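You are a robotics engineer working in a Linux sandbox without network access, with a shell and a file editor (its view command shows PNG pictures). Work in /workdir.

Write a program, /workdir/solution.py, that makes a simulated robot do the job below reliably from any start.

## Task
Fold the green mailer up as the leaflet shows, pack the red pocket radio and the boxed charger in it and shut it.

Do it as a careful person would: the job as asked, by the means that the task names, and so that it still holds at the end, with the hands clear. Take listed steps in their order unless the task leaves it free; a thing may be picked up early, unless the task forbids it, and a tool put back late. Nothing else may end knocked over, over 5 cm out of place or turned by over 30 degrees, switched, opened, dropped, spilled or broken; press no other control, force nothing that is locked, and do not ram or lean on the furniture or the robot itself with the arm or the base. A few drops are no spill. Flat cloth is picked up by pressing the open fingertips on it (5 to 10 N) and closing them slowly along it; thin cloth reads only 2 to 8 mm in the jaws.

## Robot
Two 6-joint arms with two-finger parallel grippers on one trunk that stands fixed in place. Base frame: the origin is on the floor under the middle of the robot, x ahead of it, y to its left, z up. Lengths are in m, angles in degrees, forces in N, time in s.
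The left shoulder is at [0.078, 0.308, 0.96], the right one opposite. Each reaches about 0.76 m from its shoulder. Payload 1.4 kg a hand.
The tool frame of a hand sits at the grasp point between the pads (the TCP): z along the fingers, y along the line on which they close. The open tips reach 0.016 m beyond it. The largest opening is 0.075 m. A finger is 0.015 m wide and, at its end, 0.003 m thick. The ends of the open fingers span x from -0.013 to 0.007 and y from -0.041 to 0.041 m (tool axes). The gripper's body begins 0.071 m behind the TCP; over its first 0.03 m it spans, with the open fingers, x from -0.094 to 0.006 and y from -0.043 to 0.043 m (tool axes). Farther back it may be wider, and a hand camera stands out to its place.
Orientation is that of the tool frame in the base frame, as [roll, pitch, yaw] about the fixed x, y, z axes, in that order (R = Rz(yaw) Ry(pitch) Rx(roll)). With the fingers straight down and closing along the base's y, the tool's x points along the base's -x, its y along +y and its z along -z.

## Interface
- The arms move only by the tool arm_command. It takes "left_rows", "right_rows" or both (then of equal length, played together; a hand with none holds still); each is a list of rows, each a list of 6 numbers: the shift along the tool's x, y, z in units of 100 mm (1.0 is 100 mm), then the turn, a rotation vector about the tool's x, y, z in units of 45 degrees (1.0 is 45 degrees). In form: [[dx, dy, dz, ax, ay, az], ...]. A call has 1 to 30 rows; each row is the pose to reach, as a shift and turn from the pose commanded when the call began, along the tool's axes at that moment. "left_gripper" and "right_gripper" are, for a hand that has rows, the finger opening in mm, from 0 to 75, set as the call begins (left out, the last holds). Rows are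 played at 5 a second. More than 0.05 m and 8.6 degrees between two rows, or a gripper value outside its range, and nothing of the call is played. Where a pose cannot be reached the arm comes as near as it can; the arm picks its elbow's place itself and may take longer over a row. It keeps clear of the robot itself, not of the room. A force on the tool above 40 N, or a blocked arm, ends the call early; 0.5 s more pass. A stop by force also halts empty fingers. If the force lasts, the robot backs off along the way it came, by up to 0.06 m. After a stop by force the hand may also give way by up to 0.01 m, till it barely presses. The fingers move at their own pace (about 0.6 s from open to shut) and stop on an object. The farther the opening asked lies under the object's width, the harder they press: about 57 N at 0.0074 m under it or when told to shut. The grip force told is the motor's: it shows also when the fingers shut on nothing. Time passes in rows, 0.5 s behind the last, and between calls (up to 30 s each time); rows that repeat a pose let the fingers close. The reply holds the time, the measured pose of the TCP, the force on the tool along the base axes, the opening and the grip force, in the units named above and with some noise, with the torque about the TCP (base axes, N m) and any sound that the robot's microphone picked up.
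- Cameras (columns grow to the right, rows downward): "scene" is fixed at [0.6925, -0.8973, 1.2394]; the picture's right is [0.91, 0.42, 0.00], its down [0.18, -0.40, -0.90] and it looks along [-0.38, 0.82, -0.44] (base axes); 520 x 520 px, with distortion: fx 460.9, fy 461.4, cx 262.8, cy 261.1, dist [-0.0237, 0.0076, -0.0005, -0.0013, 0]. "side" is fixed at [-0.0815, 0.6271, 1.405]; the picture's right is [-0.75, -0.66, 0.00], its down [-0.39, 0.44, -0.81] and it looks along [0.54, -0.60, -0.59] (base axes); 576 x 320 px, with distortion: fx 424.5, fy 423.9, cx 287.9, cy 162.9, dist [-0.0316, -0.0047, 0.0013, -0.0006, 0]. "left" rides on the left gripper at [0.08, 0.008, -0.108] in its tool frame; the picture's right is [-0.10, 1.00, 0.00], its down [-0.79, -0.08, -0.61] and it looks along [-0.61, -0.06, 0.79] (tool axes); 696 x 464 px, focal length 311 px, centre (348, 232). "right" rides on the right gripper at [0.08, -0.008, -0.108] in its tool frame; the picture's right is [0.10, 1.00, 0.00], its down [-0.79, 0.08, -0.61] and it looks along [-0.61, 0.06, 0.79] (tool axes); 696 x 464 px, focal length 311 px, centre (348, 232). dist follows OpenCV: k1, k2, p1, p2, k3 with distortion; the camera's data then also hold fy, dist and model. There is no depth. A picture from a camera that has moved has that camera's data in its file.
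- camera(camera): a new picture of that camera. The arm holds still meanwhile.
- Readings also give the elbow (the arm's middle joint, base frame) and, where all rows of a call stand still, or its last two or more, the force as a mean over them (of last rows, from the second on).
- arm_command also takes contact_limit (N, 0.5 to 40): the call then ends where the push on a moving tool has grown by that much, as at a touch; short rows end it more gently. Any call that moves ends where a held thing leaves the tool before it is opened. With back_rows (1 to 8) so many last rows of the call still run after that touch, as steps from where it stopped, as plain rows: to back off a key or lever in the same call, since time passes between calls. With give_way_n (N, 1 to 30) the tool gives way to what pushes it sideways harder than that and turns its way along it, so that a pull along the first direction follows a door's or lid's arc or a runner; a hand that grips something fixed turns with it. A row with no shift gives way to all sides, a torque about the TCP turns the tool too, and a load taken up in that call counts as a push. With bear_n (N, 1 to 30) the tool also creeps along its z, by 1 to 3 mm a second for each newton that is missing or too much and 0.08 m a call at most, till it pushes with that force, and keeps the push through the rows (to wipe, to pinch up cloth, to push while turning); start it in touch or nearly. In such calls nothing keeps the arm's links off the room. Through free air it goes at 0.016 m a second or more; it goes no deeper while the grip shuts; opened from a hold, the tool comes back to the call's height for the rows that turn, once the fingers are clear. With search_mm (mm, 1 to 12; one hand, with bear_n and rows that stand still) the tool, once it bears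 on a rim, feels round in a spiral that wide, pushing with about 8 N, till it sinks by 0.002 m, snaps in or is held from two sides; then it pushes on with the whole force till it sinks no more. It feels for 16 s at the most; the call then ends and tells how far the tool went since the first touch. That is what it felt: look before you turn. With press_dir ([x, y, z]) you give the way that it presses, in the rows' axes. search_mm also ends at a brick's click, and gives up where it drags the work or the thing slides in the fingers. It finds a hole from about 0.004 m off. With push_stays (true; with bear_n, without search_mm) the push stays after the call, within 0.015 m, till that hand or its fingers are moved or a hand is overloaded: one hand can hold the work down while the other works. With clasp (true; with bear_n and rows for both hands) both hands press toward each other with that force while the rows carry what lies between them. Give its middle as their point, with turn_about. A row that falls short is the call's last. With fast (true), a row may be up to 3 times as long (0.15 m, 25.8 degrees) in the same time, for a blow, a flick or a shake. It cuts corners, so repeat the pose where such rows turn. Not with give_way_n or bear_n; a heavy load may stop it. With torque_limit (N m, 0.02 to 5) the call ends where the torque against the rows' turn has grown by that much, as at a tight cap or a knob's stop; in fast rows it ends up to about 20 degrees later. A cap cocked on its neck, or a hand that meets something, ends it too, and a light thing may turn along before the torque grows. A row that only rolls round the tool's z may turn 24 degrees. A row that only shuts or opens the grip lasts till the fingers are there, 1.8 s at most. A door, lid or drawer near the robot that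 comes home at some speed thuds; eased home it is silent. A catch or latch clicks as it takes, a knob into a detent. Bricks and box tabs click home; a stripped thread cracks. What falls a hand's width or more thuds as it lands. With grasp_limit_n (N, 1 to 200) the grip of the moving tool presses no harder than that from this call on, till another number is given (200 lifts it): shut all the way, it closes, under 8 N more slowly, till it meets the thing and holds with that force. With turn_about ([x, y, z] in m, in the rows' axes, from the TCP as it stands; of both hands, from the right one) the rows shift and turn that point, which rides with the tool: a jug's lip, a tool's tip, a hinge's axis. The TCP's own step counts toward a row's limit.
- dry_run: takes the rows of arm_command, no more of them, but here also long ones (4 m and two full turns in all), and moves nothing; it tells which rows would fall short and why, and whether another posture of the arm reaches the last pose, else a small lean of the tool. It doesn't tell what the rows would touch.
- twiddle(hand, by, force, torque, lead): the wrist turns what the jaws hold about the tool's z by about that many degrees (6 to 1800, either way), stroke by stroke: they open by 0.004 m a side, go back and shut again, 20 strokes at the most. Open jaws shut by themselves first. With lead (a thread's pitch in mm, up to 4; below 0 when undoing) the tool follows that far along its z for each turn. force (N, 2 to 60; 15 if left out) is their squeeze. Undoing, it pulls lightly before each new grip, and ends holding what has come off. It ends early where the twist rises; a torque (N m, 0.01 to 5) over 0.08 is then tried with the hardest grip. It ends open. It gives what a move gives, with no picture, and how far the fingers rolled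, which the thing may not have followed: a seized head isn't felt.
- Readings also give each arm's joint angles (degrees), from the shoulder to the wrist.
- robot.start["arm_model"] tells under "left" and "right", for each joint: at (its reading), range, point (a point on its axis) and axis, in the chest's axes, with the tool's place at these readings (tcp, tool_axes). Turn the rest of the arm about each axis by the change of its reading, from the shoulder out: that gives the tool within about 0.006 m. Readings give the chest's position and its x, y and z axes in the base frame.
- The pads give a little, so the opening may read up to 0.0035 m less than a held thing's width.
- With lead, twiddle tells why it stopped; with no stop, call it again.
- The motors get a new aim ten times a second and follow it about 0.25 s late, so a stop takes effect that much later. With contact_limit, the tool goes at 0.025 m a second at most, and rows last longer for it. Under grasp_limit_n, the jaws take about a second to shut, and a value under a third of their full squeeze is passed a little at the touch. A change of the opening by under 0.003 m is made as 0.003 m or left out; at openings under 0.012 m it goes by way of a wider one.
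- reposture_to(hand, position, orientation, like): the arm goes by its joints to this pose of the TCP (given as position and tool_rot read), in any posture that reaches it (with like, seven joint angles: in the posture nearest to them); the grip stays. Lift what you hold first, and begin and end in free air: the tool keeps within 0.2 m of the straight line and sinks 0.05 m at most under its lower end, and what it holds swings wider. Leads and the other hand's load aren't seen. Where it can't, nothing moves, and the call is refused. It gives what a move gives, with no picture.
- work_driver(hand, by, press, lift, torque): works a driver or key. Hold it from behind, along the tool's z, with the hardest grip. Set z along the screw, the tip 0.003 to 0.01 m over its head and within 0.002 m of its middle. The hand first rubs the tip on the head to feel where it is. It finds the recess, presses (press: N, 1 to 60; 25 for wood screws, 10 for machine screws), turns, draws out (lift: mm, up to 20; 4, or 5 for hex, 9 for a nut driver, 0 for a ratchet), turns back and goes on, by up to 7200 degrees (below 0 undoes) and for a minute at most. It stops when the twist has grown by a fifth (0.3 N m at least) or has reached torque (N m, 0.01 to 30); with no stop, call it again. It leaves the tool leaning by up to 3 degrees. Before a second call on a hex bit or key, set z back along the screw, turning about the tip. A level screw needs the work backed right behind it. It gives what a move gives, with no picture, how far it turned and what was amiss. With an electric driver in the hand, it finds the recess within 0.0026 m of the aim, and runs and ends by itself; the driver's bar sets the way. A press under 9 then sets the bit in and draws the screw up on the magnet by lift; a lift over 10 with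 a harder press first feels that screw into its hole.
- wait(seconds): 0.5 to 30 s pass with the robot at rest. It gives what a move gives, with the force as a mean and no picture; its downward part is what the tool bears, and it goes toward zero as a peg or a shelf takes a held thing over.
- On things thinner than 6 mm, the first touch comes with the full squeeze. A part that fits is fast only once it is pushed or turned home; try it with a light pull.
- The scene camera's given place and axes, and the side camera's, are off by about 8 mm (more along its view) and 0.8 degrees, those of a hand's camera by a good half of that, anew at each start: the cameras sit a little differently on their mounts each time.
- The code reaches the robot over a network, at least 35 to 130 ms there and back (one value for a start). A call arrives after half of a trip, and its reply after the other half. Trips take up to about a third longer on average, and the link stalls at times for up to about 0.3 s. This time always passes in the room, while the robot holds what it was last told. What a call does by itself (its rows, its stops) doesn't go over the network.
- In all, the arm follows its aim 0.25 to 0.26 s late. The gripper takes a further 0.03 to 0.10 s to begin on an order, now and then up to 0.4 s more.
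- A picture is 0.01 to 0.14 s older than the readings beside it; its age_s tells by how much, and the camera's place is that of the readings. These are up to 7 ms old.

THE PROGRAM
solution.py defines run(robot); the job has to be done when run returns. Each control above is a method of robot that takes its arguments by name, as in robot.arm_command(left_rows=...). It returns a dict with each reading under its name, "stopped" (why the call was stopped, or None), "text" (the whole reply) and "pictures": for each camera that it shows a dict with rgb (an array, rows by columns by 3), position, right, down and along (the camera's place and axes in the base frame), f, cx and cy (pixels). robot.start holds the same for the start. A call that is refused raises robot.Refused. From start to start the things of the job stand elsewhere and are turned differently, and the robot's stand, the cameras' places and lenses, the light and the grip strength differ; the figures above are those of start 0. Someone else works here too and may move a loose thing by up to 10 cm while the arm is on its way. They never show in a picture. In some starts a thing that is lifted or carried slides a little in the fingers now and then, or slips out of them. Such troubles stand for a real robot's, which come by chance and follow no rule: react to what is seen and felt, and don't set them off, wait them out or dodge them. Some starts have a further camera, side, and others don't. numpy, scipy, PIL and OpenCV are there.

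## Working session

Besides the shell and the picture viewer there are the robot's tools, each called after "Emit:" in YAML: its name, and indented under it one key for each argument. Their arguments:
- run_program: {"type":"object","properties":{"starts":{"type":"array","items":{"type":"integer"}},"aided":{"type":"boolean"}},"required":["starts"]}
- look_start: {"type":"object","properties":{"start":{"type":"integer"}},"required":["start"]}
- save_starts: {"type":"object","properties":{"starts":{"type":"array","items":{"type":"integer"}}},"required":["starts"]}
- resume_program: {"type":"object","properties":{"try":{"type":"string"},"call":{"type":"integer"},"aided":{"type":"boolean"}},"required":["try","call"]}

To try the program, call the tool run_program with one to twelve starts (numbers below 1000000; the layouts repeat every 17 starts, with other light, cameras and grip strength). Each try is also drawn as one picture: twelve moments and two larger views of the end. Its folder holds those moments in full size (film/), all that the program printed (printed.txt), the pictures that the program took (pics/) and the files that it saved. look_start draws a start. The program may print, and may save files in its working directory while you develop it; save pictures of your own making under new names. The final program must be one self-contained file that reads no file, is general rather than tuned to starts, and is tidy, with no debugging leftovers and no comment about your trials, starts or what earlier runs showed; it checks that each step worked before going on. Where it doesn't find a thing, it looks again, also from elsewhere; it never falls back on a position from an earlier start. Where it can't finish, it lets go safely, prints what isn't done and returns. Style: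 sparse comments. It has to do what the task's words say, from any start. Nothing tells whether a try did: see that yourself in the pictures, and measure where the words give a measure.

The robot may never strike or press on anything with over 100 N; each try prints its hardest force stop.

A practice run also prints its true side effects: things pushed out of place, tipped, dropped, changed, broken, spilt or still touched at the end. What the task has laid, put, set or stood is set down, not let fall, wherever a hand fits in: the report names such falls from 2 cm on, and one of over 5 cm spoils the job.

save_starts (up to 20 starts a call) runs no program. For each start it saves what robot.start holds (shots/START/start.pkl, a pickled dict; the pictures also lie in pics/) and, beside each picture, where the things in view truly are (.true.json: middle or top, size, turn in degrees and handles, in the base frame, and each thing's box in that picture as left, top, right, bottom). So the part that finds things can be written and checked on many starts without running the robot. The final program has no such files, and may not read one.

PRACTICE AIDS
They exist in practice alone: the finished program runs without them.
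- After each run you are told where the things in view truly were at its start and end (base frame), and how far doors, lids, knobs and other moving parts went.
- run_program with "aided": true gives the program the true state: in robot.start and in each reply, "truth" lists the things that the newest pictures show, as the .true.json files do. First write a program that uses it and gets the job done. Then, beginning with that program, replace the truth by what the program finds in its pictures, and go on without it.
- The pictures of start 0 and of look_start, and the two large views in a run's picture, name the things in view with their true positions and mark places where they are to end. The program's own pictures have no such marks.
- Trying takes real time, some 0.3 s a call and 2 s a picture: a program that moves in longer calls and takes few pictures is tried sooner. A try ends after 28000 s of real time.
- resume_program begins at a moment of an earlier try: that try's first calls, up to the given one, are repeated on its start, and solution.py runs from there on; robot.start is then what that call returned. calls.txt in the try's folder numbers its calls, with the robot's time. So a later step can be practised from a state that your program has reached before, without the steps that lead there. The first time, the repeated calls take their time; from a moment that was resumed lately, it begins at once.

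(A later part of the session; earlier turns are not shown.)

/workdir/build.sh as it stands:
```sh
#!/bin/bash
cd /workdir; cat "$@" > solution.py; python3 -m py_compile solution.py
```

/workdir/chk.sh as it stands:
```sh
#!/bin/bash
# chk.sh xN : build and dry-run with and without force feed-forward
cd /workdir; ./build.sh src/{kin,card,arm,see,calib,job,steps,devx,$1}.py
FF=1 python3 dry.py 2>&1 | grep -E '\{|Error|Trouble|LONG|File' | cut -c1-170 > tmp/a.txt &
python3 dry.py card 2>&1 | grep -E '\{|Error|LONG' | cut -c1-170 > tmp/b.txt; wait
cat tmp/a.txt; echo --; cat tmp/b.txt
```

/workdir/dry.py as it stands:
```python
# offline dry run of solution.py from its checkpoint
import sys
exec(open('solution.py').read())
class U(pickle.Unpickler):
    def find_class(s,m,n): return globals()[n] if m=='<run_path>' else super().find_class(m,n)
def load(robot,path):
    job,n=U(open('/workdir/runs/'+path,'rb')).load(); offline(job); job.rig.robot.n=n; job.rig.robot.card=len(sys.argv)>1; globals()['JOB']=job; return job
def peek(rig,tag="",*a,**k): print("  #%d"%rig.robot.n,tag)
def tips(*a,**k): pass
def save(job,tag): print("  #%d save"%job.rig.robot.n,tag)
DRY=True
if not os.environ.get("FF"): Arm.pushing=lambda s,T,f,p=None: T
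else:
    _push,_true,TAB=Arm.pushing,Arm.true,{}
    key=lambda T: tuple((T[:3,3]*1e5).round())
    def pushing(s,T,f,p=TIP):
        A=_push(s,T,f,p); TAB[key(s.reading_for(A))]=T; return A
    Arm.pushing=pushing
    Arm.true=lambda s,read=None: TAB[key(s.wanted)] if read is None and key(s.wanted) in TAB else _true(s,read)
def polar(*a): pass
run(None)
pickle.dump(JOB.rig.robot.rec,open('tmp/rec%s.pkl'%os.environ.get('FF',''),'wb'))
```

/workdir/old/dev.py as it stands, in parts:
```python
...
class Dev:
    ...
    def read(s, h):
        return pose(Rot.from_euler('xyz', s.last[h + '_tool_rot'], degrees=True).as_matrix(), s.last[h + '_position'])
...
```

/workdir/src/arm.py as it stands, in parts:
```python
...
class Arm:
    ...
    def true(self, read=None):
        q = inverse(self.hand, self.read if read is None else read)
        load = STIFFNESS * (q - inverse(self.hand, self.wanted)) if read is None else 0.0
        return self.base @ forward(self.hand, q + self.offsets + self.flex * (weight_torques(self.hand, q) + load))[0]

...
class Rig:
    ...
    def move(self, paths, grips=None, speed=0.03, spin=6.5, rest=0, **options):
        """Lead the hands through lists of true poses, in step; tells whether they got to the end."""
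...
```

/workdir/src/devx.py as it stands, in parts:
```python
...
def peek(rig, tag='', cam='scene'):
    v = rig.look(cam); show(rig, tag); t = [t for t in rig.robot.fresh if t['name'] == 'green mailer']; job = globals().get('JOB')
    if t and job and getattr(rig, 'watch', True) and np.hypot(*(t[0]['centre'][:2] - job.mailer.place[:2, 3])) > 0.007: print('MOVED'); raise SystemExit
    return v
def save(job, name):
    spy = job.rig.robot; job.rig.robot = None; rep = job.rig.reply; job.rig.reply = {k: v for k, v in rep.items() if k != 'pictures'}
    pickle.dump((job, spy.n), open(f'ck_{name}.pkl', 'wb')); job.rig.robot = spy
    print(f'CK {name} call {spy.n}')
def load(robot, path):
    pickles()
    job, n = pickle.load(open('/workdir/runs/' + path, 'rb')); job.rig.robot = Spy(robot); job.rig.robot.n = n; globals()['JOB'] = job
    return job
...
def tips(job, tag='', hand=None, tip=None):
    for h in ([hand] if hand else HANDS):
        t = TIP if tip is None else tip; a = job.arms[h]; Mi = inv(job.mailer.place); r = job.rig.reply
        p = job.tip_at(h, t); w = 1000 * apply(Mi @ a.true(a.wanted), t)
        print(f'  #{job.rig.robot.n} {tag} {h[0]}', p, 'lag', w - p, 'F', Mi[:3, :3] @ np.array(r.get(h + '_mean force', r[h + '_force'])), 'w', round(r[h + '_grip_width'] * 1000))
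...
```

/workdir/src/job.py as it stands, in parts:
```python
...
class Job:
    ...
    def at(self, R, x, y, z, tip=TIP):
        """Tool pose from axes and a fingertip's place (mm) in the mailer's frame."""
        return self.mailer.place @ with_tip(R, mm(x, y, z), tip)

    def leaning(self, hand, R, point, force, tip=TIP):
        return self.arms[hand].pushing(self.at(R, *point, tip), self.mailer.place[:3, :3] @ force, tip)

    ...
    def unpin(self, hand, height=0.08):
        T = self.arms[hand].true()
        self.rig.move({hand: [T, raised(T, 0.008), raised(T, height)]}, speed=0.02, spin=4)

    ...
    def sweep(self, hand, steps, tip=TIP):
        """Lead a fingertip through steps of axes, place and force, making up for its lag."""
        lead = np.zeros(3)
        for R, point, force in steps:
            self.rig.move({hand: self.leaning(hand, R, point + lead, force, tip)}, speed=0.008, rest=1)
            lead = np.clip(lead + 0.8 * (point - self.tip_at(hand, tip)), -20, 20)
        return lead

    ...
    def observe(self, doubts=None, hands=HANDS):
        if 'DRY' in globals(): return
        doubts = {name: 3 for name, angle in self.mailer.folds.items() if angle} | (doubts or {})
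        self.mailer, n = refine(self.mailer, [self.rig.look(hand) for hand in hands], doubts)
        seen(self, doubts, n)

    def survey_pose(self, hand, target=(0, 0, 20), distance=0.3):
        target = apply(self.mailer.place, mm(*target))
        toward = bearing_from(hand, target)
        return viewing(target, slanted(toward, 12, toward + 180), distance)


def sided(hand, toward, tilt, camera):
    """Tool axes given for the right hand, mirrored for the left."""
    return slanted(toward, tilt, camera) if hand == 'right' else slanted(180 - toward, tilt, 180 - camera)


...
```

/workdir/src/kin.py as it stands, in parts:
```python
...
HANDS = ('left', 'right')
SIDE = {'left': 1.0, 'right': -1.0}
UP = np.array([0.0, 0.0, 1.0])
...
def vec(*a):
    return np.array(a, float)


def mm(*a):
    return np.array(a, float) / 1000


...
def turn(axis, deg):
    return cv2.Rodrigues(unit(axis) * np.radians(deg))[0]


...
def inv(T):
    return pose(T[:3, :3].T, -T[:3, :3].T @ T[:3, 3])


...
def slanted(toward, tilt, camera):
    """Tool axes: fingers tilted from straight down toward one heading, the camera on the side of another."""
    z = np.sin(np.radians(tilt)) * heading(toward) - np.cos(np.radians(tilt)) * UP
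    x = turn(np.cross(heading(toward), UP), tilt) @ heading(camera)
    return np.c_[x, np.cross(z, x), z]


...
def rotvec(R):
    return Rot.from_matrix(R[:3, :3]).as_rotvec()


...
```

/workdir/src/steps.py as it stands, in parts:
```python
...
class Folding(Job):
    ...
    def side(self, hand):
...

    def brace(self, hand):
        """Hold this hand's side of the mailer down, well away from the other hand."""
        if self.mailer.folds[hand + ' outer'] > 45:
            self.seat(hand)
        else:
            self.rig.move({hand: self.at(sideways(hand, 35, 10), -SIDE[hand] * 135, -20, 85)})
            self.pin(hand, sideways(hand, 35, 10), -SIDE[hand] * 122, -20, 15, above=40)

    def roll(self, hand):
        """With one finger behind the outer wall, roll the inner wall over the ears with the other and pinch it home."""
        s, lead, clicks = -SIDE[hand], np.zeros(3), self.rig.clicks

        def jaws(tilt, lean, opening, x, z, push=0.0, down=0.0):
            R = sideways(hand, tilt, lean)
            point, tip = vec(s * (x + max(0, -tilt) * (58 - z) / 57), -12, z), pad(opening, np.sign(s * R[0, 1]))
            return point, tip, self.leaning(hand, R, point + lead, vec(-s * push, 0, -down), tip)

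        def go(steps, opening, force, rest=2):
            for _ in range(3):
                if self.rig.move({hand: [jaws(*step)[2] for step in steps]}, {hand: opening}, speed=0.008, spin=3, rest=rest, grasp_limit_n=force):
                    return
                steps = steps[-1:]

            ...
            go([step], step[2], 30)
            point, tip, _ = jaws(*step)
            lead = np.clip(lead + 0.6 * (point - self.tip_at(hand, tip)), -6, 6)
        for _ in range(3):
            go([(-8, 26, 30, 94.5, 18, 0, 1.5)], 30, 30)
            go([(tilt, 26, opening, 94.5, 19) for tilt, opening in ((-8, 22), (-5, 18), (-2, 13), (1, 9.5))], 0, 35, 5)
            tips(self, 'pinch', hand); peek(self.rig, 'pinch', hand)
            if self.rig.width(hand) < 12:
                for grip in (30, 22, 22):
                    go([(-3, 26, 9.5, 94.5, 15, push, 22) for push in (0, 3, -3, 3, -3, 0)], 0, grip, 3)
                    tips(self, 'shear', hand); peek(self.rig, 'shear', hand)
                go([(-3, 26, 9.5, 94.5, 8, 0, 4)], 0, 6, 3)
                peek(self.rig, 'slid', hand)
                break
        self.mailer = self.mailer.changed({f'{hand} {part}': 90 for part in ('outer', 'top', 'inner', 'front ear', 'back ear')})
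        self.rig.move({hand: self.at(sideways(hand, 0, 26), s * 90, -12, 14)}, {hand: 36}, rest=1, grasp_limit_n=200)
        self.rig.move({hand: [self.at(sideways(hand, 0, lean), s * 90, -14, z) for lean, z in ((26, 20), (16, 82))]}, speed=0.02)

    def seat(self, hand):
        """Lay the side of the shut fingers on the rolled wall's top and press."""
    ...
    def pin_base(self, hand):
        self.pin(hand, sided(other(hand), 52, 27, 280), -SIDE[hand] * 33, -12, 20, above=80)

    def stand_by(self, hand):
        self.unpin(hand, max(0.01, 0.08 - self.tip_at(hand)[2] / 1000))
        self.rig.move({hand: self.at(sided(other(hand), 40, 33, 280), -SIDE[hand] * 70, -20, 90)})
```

```bash
cd /workdir; python3 - <<'EOF'
s=open('src/steps.py').read()
a=s.index("                for grip in (30, 22, 22):"); b=s.index("                peek(self.rig, 'slid', hand)")
s=s[:a]+'''                go([(0, 26, 9.5, 94.5, 19)], 0, 7, 3)
                go([(-5, 26, 9.5, 94.5, z, 0, 6) for z in (14, 8)], 0, 7, 8)
'''+s[b:]
a=s.index("    def brace("); b=s.index("    def roll(")
s=s[:a]+'''    def hold_walls(self, hand):
        """Draw the front and back walls upright by the two ears on this hand's side, and keep them so."""
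        s, edge, R = -SIDE[hand], mm(-28, 0, -8), sided(hand, 174, 46, 174)
        self.rig.move({hand: [self.at(R, s * 125, -12, 120, edge)]}, {hand: 50})
        self.rig.move({hand: [self.at(R, s * 98, -3, 68, edge)]}, {hand: 73})
        point = vec(s * 98, -1, 57)
        point = point + self.sweep(hand, [(R, point + 6 * UP, np.zeros(3))] * 2, edge)
        for opening, force in ((73, 4), (73, 9), (73, 13), (63, 13), (52, 13)):
            self.rig.move({hand: self.leaning(hand, R, point, -force * UP, edge)}, {hand: opening}, speed=0.01, rest=2)
            twist = rotvec((inv(self.mailer.place) @ self.arms[hand].true())[:3, :3] @ R.T)[0]
            R = turn((1, 0, 0), np.degrees(twist)) @ R
            tips(self, f'drawn {np.degrees(twist):.1f}', hand, edge)
        peek(self.rig, 'drawn', hand)

'''+s[b:]
open('src/steps.py','w').write(s)
EOF
cat > src/x8.py <<'EOF'
def run(robot):
    job = load(robot, '051_start13/ck_left2.pkl'); rig = job.rig; job.__class__ = Folding; rig.watch = False
    job.stand_by('right'); rig.move({h: job.survey_pose(h, (-SIDE[h] * 70, -10, 20)) for h in HANDS})
    job.observe({'left outer': 6, 'left top': 8, 'left inner': 4})
    job.hold_walls('right'); job.roll('left'); peek(rig, 'rolled', 'left')
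    job.unpin('right', 0.05); rig.move({'right': job.at(slanted(174, 40, 174), 130, -30, 120)}); job.seat('left'); job.stand_by('left'); job.pin_base('left'); save(job, 'left')
    job.side('right'); job.stand_by('left'); job.seat('left'); job.roll('right'); job.seat('right')
    job.stand_by('left'); job.stand_by('right')
    rig.move({h: job.survey_pose(h, (-SIDE[h] * 60, -20, 20)) for h in HANDS}, {'left': 75, 'right': 75})
    job.observe(); peek(rig, 'done', 'right'); save(job, 'box')
EOF
./chk.sh x8 | grep -v -E "^ *#[0-9]+ \{'[lr]:(right|left) (inner|top|front ear|outer)': -?[0-9]+(, '[lr]:(right|left) (inner|top|back ear)': -?[0-9]+)*\}"
```

```text
  #285 {'ltable': 4}
  #299 {'rtable': 8}
  #323 {'ltable': 4}
  #339 {'rtable': 7}
--
  #261 {'r:right front ear': 2, 'r:right wing': 4}
  #263 {'r:right front ear': 0, 'r:right back ear': 2, 'r:right wing': 3}
  #299 {'rtable': 8}
  #310 {'r:front': 2, 'r:right front ear': -1}
  #327 {'r:right top': -1, 'r:right inner': -1, 'r:right outer': 3}
```

Emit:
resume_program:
  try: "051_start13"
  call: 255
  aided: true

```text
start 13: the program ran to its end; ended at 636 s after 108 calls; force stops 0; side effects: none; picture: runs/055_start13/film.png
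truly, at the start (base frame, m): green mailer middle [0.395, -0.043, 0.741], turned 150.0 degrees; red pocket radio middle [0.375, -0.462, 0.749], turned -123.0 degrees; green mailer inside top [0.393, -0.046, 0.743], turned 150.0 degrees; boxed charger middle [0.438, 0.331, 0.748], turned -108.0 degrees; green mailer right front ear middle [0.338, 0.082, 0.741], turned to -0.0 degrees (shut 90.0, open 0.0); green mailer right wall top middle [0.261, 0.035, 0.741], turned to -0.0 degrees (shut 90.0, open 0.0); green mailer right outer wall middle [0.289, 0.019, 0.741], turned to -0.0 degrees (shut 90.0, open 0.0); green mailer right inner wall middle [0.234, 0.051, 0.741], turned to -0.0 degrees (shut 90.0, open 0.0); green mailer front wall middle [0.436, 0.026, 0.741], turned to 0.0 degrees (shut 90.0, open 0.0); green mailer right back ear middle [0.258, -0.054, 0.741], turned to 0.0 degrees (shut 90.0, open 0.0); green mailer lid middle [0.314, -0.18, 0.741], turned to -0.0 degrees (shut 90.0, open 0.0); green mailer back wall middle [0.354, -0.112, 0.741], turned to -0.0 degrees (shut 90.0, open 0.0); green mailer right lid wing middle [0.225, -0.129, 0.741], turned to 0.0 degrees (shut 90.0, open 0.0); green mailer tuck flap middle [0.276, -0.245, 0.741], turned to -0.0 degrees (shut 90.0, open 0.0); green mailer left lid wing middle [0.403, -0.233, 0.741], turned to 0.0 degrees (shut 90.0, open 0.0); green mailer left back ear middle [0.452, -0.168, 0.741], turned to 0.0 degrees (shut 90.0, open 0.0)
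truly, at the end (base frame, m): green mailer middle [0.386, -0.032, 0.741], turned -89.0 degrees; red pocket radio middle [0.375, -0.462, 0.749], turned -123.0 degrees; green mailer inside top [0.39, -0.032, 0.743], turned -89.0 degrees; boxed charger middle [0.438, 0.331, 0.748], turned -108.0 degrees; green mailer left inner wall middle [0.384, 0.069, 0.799], turned to 62.1 degrees (shut 90.0, open 0.0); green mailer right wall top middle [0.388, -0.122, 0.799], turned to 93.1 degrees (shut 90.0, open 0.0); green mailer left wall top middle [0.383, 0.097, 0.79], turned to 55.4 degrees (shut 90.0, open 0.0); green mailer right front ear middle [0.358, -0.123, 0.77], turned to 89.4 degrees (shut 90.0, open 0.0); green mailer left front ear middle [0.354, 0.059, 0.77], turned to 85.7 degrees (shut 90.0, open 0.0); green mailer left lid wing middle [0.441, 0.073, 0.85], turned to -0.6 degrees (shut 90.0, open 0.0); green mailer right outer wall middle [0.388, -0.125, 0.771], turned to 89.5 degrees (shut 90.0, open 0.0); green mailer right inner wall middle [0.388, -0.118, 0.771], turned to 86.2 degrees (shut 90.0, open 0.0); green mailer left outer wall middle [0.383, 0.08, 0.764], turned to 50.7 degrees (shut 90.0, open 0.0); green mailer right lid wing middle [0.446, -0.134, 0.85], turned to -1.5 degrees (shut 90.0, open 0.0); green mailer front wall middle [0.333, -0.033, 0.77], turned to 88.1 degrees (shut 90.0, open 0.0); green mailer left back ear middle [0.414, 0.061, 0.77], turned to 84.2 degrees (shut 90.0, open 0.0)
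truly, parts that move: green mailer right front ear turns from 90 (shut) to 0 (open) degrees: -0 at the start, -0 to 90.3 on the way, 89.4 at the end; green mailer right wall top turns from 90 (shut) to 0 (open) degrees: -0 at the start, -0 to 93.1 on the way, 93.1 at the end; green mailer right outer wall turns from 90 (shut) to 0 (open) degrees: -0 at the start, -0 to 90.4 on the way, 89.5 at the end; green mailer right inner wall turns from 90 (shut) to 0 (open) degrees: -0 at the start, -1.8 to 114.6 on the way, 86.2 at the end; green mailer front wall turns from 90 (shut) to 0 (open) degrees: 0 at the start, 0 to 89.9 on the way, 88.1 at the end; green mailer right back ear turns from 90 (shut) to 0 (open) degrees: 0 at the start, 0 to 90.1 on the way, 89.4 at the end; green mailer lid turns from 90 (shut) to 0 (open) degrees: -0 at the start, -1.3 to -0 on the way, -1.3 at the end; green mailer back wall turns from 90 (shut) to 0 (open) degrees: -0 at the start, -0 to 89 on the way, 85.3 at the end
 0.741] y-89.0 t0 lfe=90 liw=112 low=90 lwt=68 lbe=90 rbe=85 rfe=87 row=1 fw=90 bw=89 li=-1
  #283 slid M[0.384, -0.032, 0.741] y-89.0 t0 lfe=90 liw=109 low=90 lwt=71 lbe=90 rbe=85 rfe=87 row=1 fw=90 bw=89 li=-1
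  #286 rolled M[0.384, -0.032, 0.741] y-89.0 t0 lwt=70 rbe=85 rfe=87 liw=109 lfe=90 low=90 row=1 lbe=90 bw=89 fw=90
  #291 seat l [-87.1 -13.5  59.9] lag [-21.9 -26.6 -54.9] F [ 0.1  0.6 13.9] w 0
  #292 seat M[0.384, -0.031, 0.741] y-89.0 t0 lwt=71 lfe=90 liw=108 low=90 lbe=90 fw=86 rfe=86 bw=88 li=-1 rbe=80
CK left call 296
  #304 lift r59 slip-0 r [193.7 -23.5  48. ] lag [-24.7   2.8  -0.3] F [ 3.2 -0.6  0. ] w 47
  #305 lifted M[0.385, -0.032, 0.741] y-89.0 t0 riw=15 fw=85 liw=108 lfe=90 low=90 rwt=31 lwt=70 lbe=90 bw=88 row=2 rfe=86 rbe=80
  #315 r59 a30 r [144.6 -32.2  30.5] lag [-3.9  1.2  7.1] F [ 0.1  0.5 -0.4] w 2
  #316 clamped M[0.385, -0.031, 0.741] y-89.0 t0 rwt=6 riw=-2 fw=85 liw=107 lfe=89 row=29 low=90 rfe=86 lwt=70 lbe=90 bw=88 rbe=80 li=-1
  #320 top M[0.385, -0.032, 0.742] y-87.0 t1 rwt=91 riw=15 row=15 rfe=86 lwt=70 lfe=89 liw=106 low=90 rbe=80 lbe=89 fw=85 li=-1
  #325 outer M[0.386, -0.031, 0.741] y-89.0 t0 rwt=32 rfe=86 fw=84 liw=106 lfe=89 row=68 low=90 lwt=70 lbe=89 rbe=86 bw=87
  #330 SEEN [387.6 -27. ] -88.4 n 96 true ([0.386, -0.031], -89.0) f=85/84 b=85/87 rfe=85/86 rbe=85/80 ro=30/68 rt=49/32 lfe=90/89 lbe=90/89 lo=90/90 lt=90/70 li=90/106 ri=1/1
CK right2 call 330
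  #335 seat l [-87.2 -13.4  60.6] lag [-21.3 -26.5 -55.6] F [-1.1  0.2 14.4] w 0
  #336 seat M[0.387, -0.032, 0.741] y-89.0 t0 lwt=71 lfe=89 liw=104 low=90 lbe=89 fw=82 bw=86 li=-1 riw=1 rfe=86 rwt=49
  #345 pinch r [ 93.7 -10.8  15.9] lag [-3.4 -0.1  2.2] F [-1.9  1.7 -2.5] w 8
  #346 pinch M[0.386, -0.032, 0.742] y-89.0 t0 rfe=90 row=90 riw=115 lwt=74 rwt=65 lfe=89 liw=100 low=89 rbe=90 lbe=89 fw=83
  #349 slid M[0.387, -0.032, 0.741] y-89.0 t0 row=90 rfe=90 riw=101 lwt=75 rwt=79 lfe=89 liw=97 low=89 rbe=90 lbe=89 fw=83
  #353 heard: click
  #354 seat r [ 87.5 -14.2  58.7] lag [ 14.9 -19.8 -49.4] F [-0.9  1.9 14.8] w 0
  #355 seat M[0.387, -0.032, 0.741] y-89.0 t0 lwt=79 rwt=93 rfe=89 lfe=89 liw=91 riw=86 row=90 low=89 rbe=89 lbe=89 fw=88 rlw=-2
  #362 SEEN [385.8 -28.4] -88.3 n 75 true ([0.386, -0.032], -89.0) f=85/88 b=85/86 rfe=90/89 rbe=90/89 ro=90/90 rt=90/93 ri=90/86 lfe=90/86 lbe=90/84 lo=89/51 lt=90/55 li=90/62
  #363 done M[0.386, -0.032, 0.741] y-89.0 t0 liw=62 rwt=93 lwt=55 rfe=89 lfe=86 row=90 riw=86 low=51 rlw=-2 fw=88 lbe=84
CK box call 363
```

```bash
cd /workdir; ls; wc -l src/*.py
```

```text
__pycache__
build.sh
chk.sh
dry.py
lib.py
mont.py
old
opt.py
pics
runs
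shots
solution.py
src
start0
t1.py
t2.py
t3.py
t4.py
t5.py
t6.py
t7.py
t8.py
t9.py
tmp
  165 src/arm.py
  113 src/calib.py
   80 src/card.py
  160 src/devx.py
  152 src/job.py
  142 src/kin.py
  191 src/see.py
  171 src/steps.py
   20 src/x1.py
   31 src/x2.py
   58 src/x3.py
   29 src/x4.py
   15 src/x5.py
   13 src/x6.py
   11 src/x7.py
   10 src/x8.py
   10 src/x9.py
 1371 total
```

```bash
cd /workdir; cat src/kin.py src/card.py src/arm.py
```

```text
import cv2
import numpy as np
from scipy.ndimage import map_coordinates
from scipy.optimize import least_squares
from scipy.spatial.transform import Rotation as Rot

HANDS = ('left', 'right')
SIDE = {'left': 1.0, 'right': -1.0}
UP = np.array([0.0, 0.0, 1.0])
TABLE = 0.74
JOINT_RANGE = np.array([[-148, 173], [-88, 118], [2, 175], [-88, 88], [2, 178], [-118, 118]], float)


def vec(*a):
    return np.array(a, float)


def mm(*a):
    return np.array(a, float) / 1000


def unit(v):
    return np.asarray(v, float) / np.linalg.norm(v)


def turn(axis, deg):
    return cv2.Rodrigues(unit(axis) * np.radians(deg))[0]


def pose(R=None, p=None):
    T = np.eye(4)
    if R is not None:
        T[:3, :3] = R
    if p is not None:
        T[:3, 3] = p
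    return T


def inv(T):
    return pose(T[:3, :3].T, -T[:3, :3].T @ T[:3, 3])


def apply(T, pts):
    return np.asarray(pts, float) @ T[:3, :3].T + T[:3, 3]


def about(point, axis, deg):
    R = turn(axis, deg)
    return pose(R, np.asarray(point, float) - R @ point)


def nudge(x):
    """Pose of a rotation vector in degrees and a shift in millimetres."""
    return pose(cv2.Rodrigues(np.radians(x[:3]))[0], np.asarray(x[3:]) / 1000)


def on_table(x, y, yaw):
    return pose(turn(UP, yaw), (x, y, TABLE))


def heading(deg):
    return vec(np.cos(np.radians(deg)), np.sin(np.radians(deg)), 0)


def slanted(toward, tilt, camera):
    """Tool axes: fingers tilted from straight down toward one heading, the camera on the side of another."""
    z = np.sin(np.radians(tilt)) * heading(toward) - np.cos(np.radians(tilt)) * UP
    x = turn(np.cross(heading(toward), UP), tilt) @ heading(camera)
    return np.c_[x, np.cross(z, x), z]


def wrap(deg):
    return (deg + 180.0) % 360.0 - 180.0


def yaw_of(T):
    return np.degrees(np.arctan2(T[1, 0], T[0, 0]))


def rotvec(R):
    return Rot.from_matrix(R[:3, :3]).as_rotvec()


def blend(A, B, s):
    R = A[:3, :3] @ Rot.from_rotvec(s * rotvec(A[:3, :3].T @ B[:3, :3])).as_matrix()
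    return pose(R, A[:3, 3] + s * (B[:3, 3] - A[:3, 3]))


def gap(A, B):
    return np.linalg.norm(A[:3, 3] - B[:3, 3]), np.degrees(np.linalg.norm(rotvec(A[:3, :3].T @ B[:3, :3])))


def joint_lines(hand):
    s = SIDE[hand]
    y, z = 0.3 * s, 0.96
    return [(vec(0.06, y, z), vec(0, 0, -s)), (vec(0.08, y, z), vec(0, 1, 0)),
            (vec(0.08, y, z + 0.264), vec(0, 1, 0)), (vec(0.325, y, z + 0.324), vec(0, 1, 0)),
            (vec(0.399, y, z + 0.324), vec(0, 0, s)), (vec(0.399, y, z + 0.324), vec(-s, 0, 0))]


HOME = vec(0, 0, 90, 0, 90, 0)
TOOL_HOME = np.array([[0.0, 0, 1], [0, 1, 0], [-1, 0, 0]])


def forward(hand, q):
    """Tool pose and the joints' lines for six joint angles."""
    T, lines = np.eye(4), []
    for (p, a), d in zip(joint_lines(hand), np.asarray(q) - HOME):
        lines.append((apply(T, p), T[:3, :3] @ a))
        T = T @ about(p, a, d)
    return T @ pose(TOOL_HOME, vec(0.5653, 0.3 * SIDE[hand], 1.24)), lines


def inverse(hand, T):
    """Joint angles for a tool pose (elbow up), or None where it is too far."""
    s = SIDE[hand]
    w = apply(T, vec(-0.044, 0, -0.1663)) - vec(0.06, 0.3 * s, 0.96)
    bearing = np.arctan2(w[1], w[0])
    c, n = np.cos(bearing), np.sin(bearing)
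    R = np.array([[c, n, 0], [-n, c, 0], [0, 0, 1]]) @ T[:3, :3]
    swing = np.arcsin(np.clip(R[1, 2], -1, 1))
    pitch = np.arctan2(-R[2, 2], R[0, 2])
    r = np.hypot(w[0], w[1]) - 0.02 - 0.074 * np.cos(pitch)
    h = w[2] + 0.074 * np.sin(pitch)
    a, b, d = 0.264, np.hypot(0.245, 0.06), np.hypot(r, h)
    if not abs(a - b) + 0.01 < d < a + b:
        return None
    q2 = np.arctan2(r, h) - np.arccos((a * a + d * d - b * b) / (2 * a * d))
    q3 = np.pi - np.arccos((a * a + b * b - d * d) / (2 * a * b)) + np.arctan2(0.06, 0.245)
    q4 = pitch - q2 - q3 + np.pi / 2
    y5 = vec(-np.sin(swing) * np.cos(pitch), np.cos(swing), np.sin(swing) * np.sin(pitch))
    roll = np.arctan2(R[:, 0] @ y5, R[:, 1] @ y5)
    return np.degrees([-s * bearing, q2, q3, q4, np.pi / 2 + s * swing, -s * roll])


def margin(hand, T):
    """Degrees left to the nearest joint limit; below zero where the pose can't be reached."""
    q = inverse(hand, T)
    if q is None:
        return -50.0
    stretch = q[2] - 26.0
    return min(np.min(q - JOINT_RANGE[:, 0]), np.min(JOINT_RANGE[:, 1] - q), stretch)


CARD = 2.7


def mirrored(half):
    return half + [(-x, y) for x, y in half[::-1]]


def panel_table():
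    """The flat blank in mm (x right, y toward the lid): parent, point and axis of the crease, outline."""
    panels = {
        'base': (None, None, None, mirrored([(93.2, -51.4), (93.2, 51.4)])),
        'front': ('base', (0, -51.4), (-1, 0), mirrored([(5, -100), (9, -104), (10.5, -109.4), (90, -109.4), (90, -51.4)])),
        'back': ('base', (0, 51.4), (1, 0), mirrored([(90, 51.4), (90, 109.3)])),
        'lid': ('back', (0, 109.3), (1, 0), mirrored([(82, 109.3), (82, 201.5), (83, 209.3)])),
        'tuck': ('lid', (0, 209.3), (1, 0), mirrored([(78, 209.3), (78, 238), (76, 249), (70, 256.5), (62, 260.3)]))}
    ear = [(90, 54.3), (133, 54.3), (137.3, 58.5), (137.3, 91.5), (112, 106), (90, 107)]
    wing = [(82, 111.5), (90, 113), (100, 117), (108, 123), (118, 134.5), (131.5, 152), (131.5, 185), (82, 201.5)]
    for side, s in (('right', 1), ('left', -1)):
        for name, parent, crease, outline in (
                ('front ear', 'front', 90, [(x, -y) for x, y in ear]), ('back ear', 'back', 90, ear),
                ('outer', 'base', 93.2, [(93.2, -52.5), (151.3, -52.5), (151.3, 52.5), (93.2, 52.5)]),
                ('top', side + ' outer', 151.3, [(151.3, -48.7), (158.1, -48.7), (158.1, 48.7), (151.3, 48.7)]),
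                ('inner', side + ' top', 158.1, [(158.1, -48.5), (214, -45.8), (214, 45.8), (158.1, 48.5)]),
                ('wing', 'lid', 82, wing)):
            panels[f'{side} {name}'] = (parent, (s * crease, 0), (0, -s), [(s * x, y) for x, y in outline])
    return panels


PANELS = panel_table()


def outline_of(name):
    """Anticlockwise corners in metres."""
    pts = np.array(PANELS[name][3], float) / 1000
    return pts if cv2.contourArea(pts.astype(np.float32), True) > 0 else pts[::-1]


def rim_of(name):
    """Points along a panel's edges, with their outward normals."""
    pts, normals, corners = [], [], outline_of(name)
    for a, b in zip(corners, np.roll(corners, -1, 0)):
        length = np.linalg.norm(b - a)
        if length > 0.008:
            t = (b - a) / length
            for s in np.linspace(0.003, length - 0.003, max(2, int(length / 0.004))):
                pts.append([*(a + s * t), 0])
                normals.append([t[1], -t[0], 0])
    return np.reshape(pts, (-1, 3)), np.reshape(normals, (-1, 3))


CORNERS = {name: np.c_[outline_of(name), np.zeros(len(PANELS[name][3]))] for name in PANELS}
RIMS = {name: rim_of(name) for name in PANELS}


class Mailer:
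    """Where the mailer lies and how far each crease is folded."""

    def __init__(self, place, folds=None):
        self.place = place
        self.folds = dict.fromkeys(PANELS, 0.0) | (folds or {})

    def changed(self, folds=None, place=None):
        return Mailer(self.place if place is None else place, self.folds | (folds or {}))

    def frames(self):
        """For each panel, the pose that takes its flat middle plane to where it is."""
        out = {}
        for name, (parent, point, axis, _) in PANELS.items():
            if parent is None:
                out[name] = self.place @ pose(p=mm(0, 0, CARD / 2))
            elif self.folds[name]:
                out[name] = out[parent] @ about(mm(*point, 0), (*axis, 0), self.folds[name])
            else:
                out[name] = out[parent]
        return out

    def corners(self):
        return [apply(T, CORNERS[name]) for name, T in self.frames().items()]


TIP = mm(1, 0, 16)
STIFFNESS = np.radians(vec(78, 78, 78, 15, 15, 15))
FLEX = vec(0.03, 0.04, 0.05, 0.35, 0.45, 0.1)
FRICTION_LAG = vec(0.1, 0.3, 0.3, 0.2, 0.2, 0.2)


class Trouble(Exception):
    pass


def weight_torques(hand, q):
    T, lines = forward(hand, q)
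    p = [point for point, _ in lines]
    masses = [(0.8, (p[1] + p[2]) / 2, 1), (0.4, p[2], 1), (0.6, (p[2] + p[3]) / 2, 2), (0.4, p[3], 2),
              (0.4, p[4], 3), (0.9, apply(T, mm(-40, 0, -90)), 5)]
    out = np.zeros(6)
    for j, (point, axis) in enumerate(lines):
        lever = sum(m * (c - point) for m, c, last in masses if last >= j)
        out[j] = 9.8 * (lever[0] * axis[1] - lever[1] * axis[0])
    return out


def camera_pose(picture):
    u, _, vt = np.linalg.svd(np.c_[picture['right'], picture['down'], picture['along']])
    return pose(u @ vt, picture['position'])


def tool_pose(reply, hand):
    return pose(Rot.from_euler('xyz', reply[hand + '_tool_rot'], degrees=True).as_matrix(), reply[hand + '_position'])


class Arm:
    """Translates between the poses that the motors read and the true ones."""

    def __init__(self, hand, start):
        self.hand = hand
        self.offsets, self.flex, self.base = np.zeros(6), FLEX.copy(), np.eye(4)
        self.drift = np.zeros(6)
        self.sent = self.wanted = self.read = tool_pose(start, hand)
        self.stated_mount = inv(self.read) @ camera_pose(start['pictures'][hand])
        self.mount = self.stated_mount
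        self.opening = 75.0

    def true(self, read=None):
        q = inverse(self.hand, self.read if read is None else read)
        load = STIFFNESS * (q - inverse(self.hand, self.wanted)) if read is None else 0.0
        return self.base @ forward(self.hand, q + self.offsets + self.flex * (weight_torques(self.hand, q) + load))[0]

    def reading_for(self, T):
        q = inverse(self.hand, inv(self.base) @ T)
        if q is None:
            raise Trouble(f'the {self.hand} hand cannot reach so far')
        q = q - self.offsets
        return forward(self.hand, q - self.flex * weight_torques(self.hand, q))[0]

    def slack(self, T):
        try:
            return margin(self.hand, self.reading_for(T))
        except Trouble:
            return -50.0

    def pushing(self, T, force, point=TIP):
        """The aim that makes the soft arm exert a force with the tool at T."""
        q = inverse(self.hand, inv(self.base) @ T)
        if q is None:
            raise Trouble(f'the {self.hand} hand cannot reach so far')
        tool, lines = forward(self.hand, q)
        torques = np.array([np.cross(axis, apply(tool, point) - c) @ force for c, axis in lines])
        return self.base @ forward(self.hand, q + torques * (1 / STIFFNESS + FLEX))[0]

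    def ahead_of_friction(self, before, after):
        """The command that brings the readings to a pose in spite of the joints' friction."""
        q0, q1 = inverse(self.hand, before), inverse(self.hand, after)
        if q0 is None or q1 is None:
            raise Trouble(f'the {self.hand} hand cannot reach so far')
        self.drift = np.clip(self.drift + 2.0 * (q1 - q0), -FRICTION_LAG, FRICTION_LAG)
        return forward(self.hand, q1 + self.drift)[0]


class Rig:
    mending = False
    clicks = 0

    def __init__(self, robot):
        self.robot, self.reply, self.clicks = robot, robot.start, 0
        self.arms = {hand: Arm(hand, robot.start) for hand in HANDS}

    def take(self, reply):
        self.reply = reply
        self.clicks += 'heard: click' in reply['text']
        for hand, arm in self.arms.items():
            arm.read = tool_pose(reply, hand)

    def settle(self, hand):
        """Make the pose that the controller holds a known one."""
        arm = self.arms[hand]
        angles = Rot.from_matrix(arm.read[:3, :3]).as_euler('xyz', degrees=True)
        arm.sent = arm.wanted = arm.read
        arm.drift = np.zeros(6)
        self.take(self.robot.reposture_to(hand=hand, position=arm.read[:3, 3].tolist(), orientation=angles.tolist(),
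                                          like=list(self.reply[hand + '_joint angles'])))

    def move(self, paths, grips=None, speed=0.03, spin=6.5, rest=0, **options):
        """Lead the hands through lists of true poses, in step; tells whether they got to the end."""
        grips = grips or {}
        paths = {hand: [path] if isinstance(path, np.ndarray) else list(path) for hand, path in paths.items()}
        count = max([len(path) for path in paths.values()], default=1)
        legs = {}
        for hand in sorted({*paths, *grips}):
            arm = self.arms[hand]
            stops = [arm.wanted] + [arm.reading_for(T) for T in paths.get(hand, [])]
            legs[hand] = stops + stops[-1:] * (count + 1 - len(stops))
        rows = {hand: [] for hand in legs}
        for i in range(count):
            size = np.max([gap(stops[i], stops[i + 1]) for stops in legs.values()], 0)
            n = max(1, int(np.ceil(max(size[0] / speed, size[1] / spin) - 1e-6)))
            for hand, stops in legs.items():
                rows[hand] += [blend(stops[i], stops[i + 1], (k + 1) / n) for k in range(n)]
        for hand in rows:
            rows[hand] += rows[hand][-1:] * rest
        for i in range(0, len(next(iter(rows.values()))), 30):
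            if not self.play({hand: r[i:i + 30] for hand, r in rows.items()}, grips, options):
                return False
        return True

    def play(self, rows, grips, options):
        call, sent = {}, {}
        for hand, poses in rows.items():
            arm = self.arms[hand]
            commands = [arm.ahead_of_friction(a, b) for a, b in zip([arm.wanted] + poses, poses)]
            steps = [inv(arm.sent) @ T for T in commands]
            call[hand + '_rows'] = [[*(10 * T[:3, 3]), *(np.degrees(rotvec(T)) / 45)] for T in steps]
            sent[hand] = commands[-1]
            if hand in grips:
                call[hand + '_gripper'] = arm.opening = float(grips[hand])
        self.take(self.robot.arm_command(**call, **options))
        stopped, text = self.reply['stopped'], self.reply['text']
        astray = [hand for hand in HANDS if stopped or f'{hand} hand out of reach' in text]
        for hand, T in sent.items():
            self.arms[hand].sent, self.arms[hand].wanted = T, rows[hand][-1]
        bystanders = {hand: self.arms[hand].true(self.arms[hand].wanted) for hand in astray if hand not in rows}
        for hand in astray:
            self.settle(hand)
        if bystanders and not self.mending:
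            self.mending = True
            self.move(bystanders, speed=0.02, spin=4)
            self.mending = False
        return not astray

    def width(self, hand):
        return 1000 * self.reply[hand + '_grip_width']

    def look(self, camera):
        picture = self.robot.camera(camera=camera)['pictures'][camera]
        view = View(picture, camera)
        if camera in self.arms:
            view.tool = view.pose @ inv(self.arms[camera].stated_mount)
            self.locate(view)
        return view

    def locate(self, view):
        arm = self.arms[view.camera]
        view.pose = arm.true(view.tool) @ arm.mount
```

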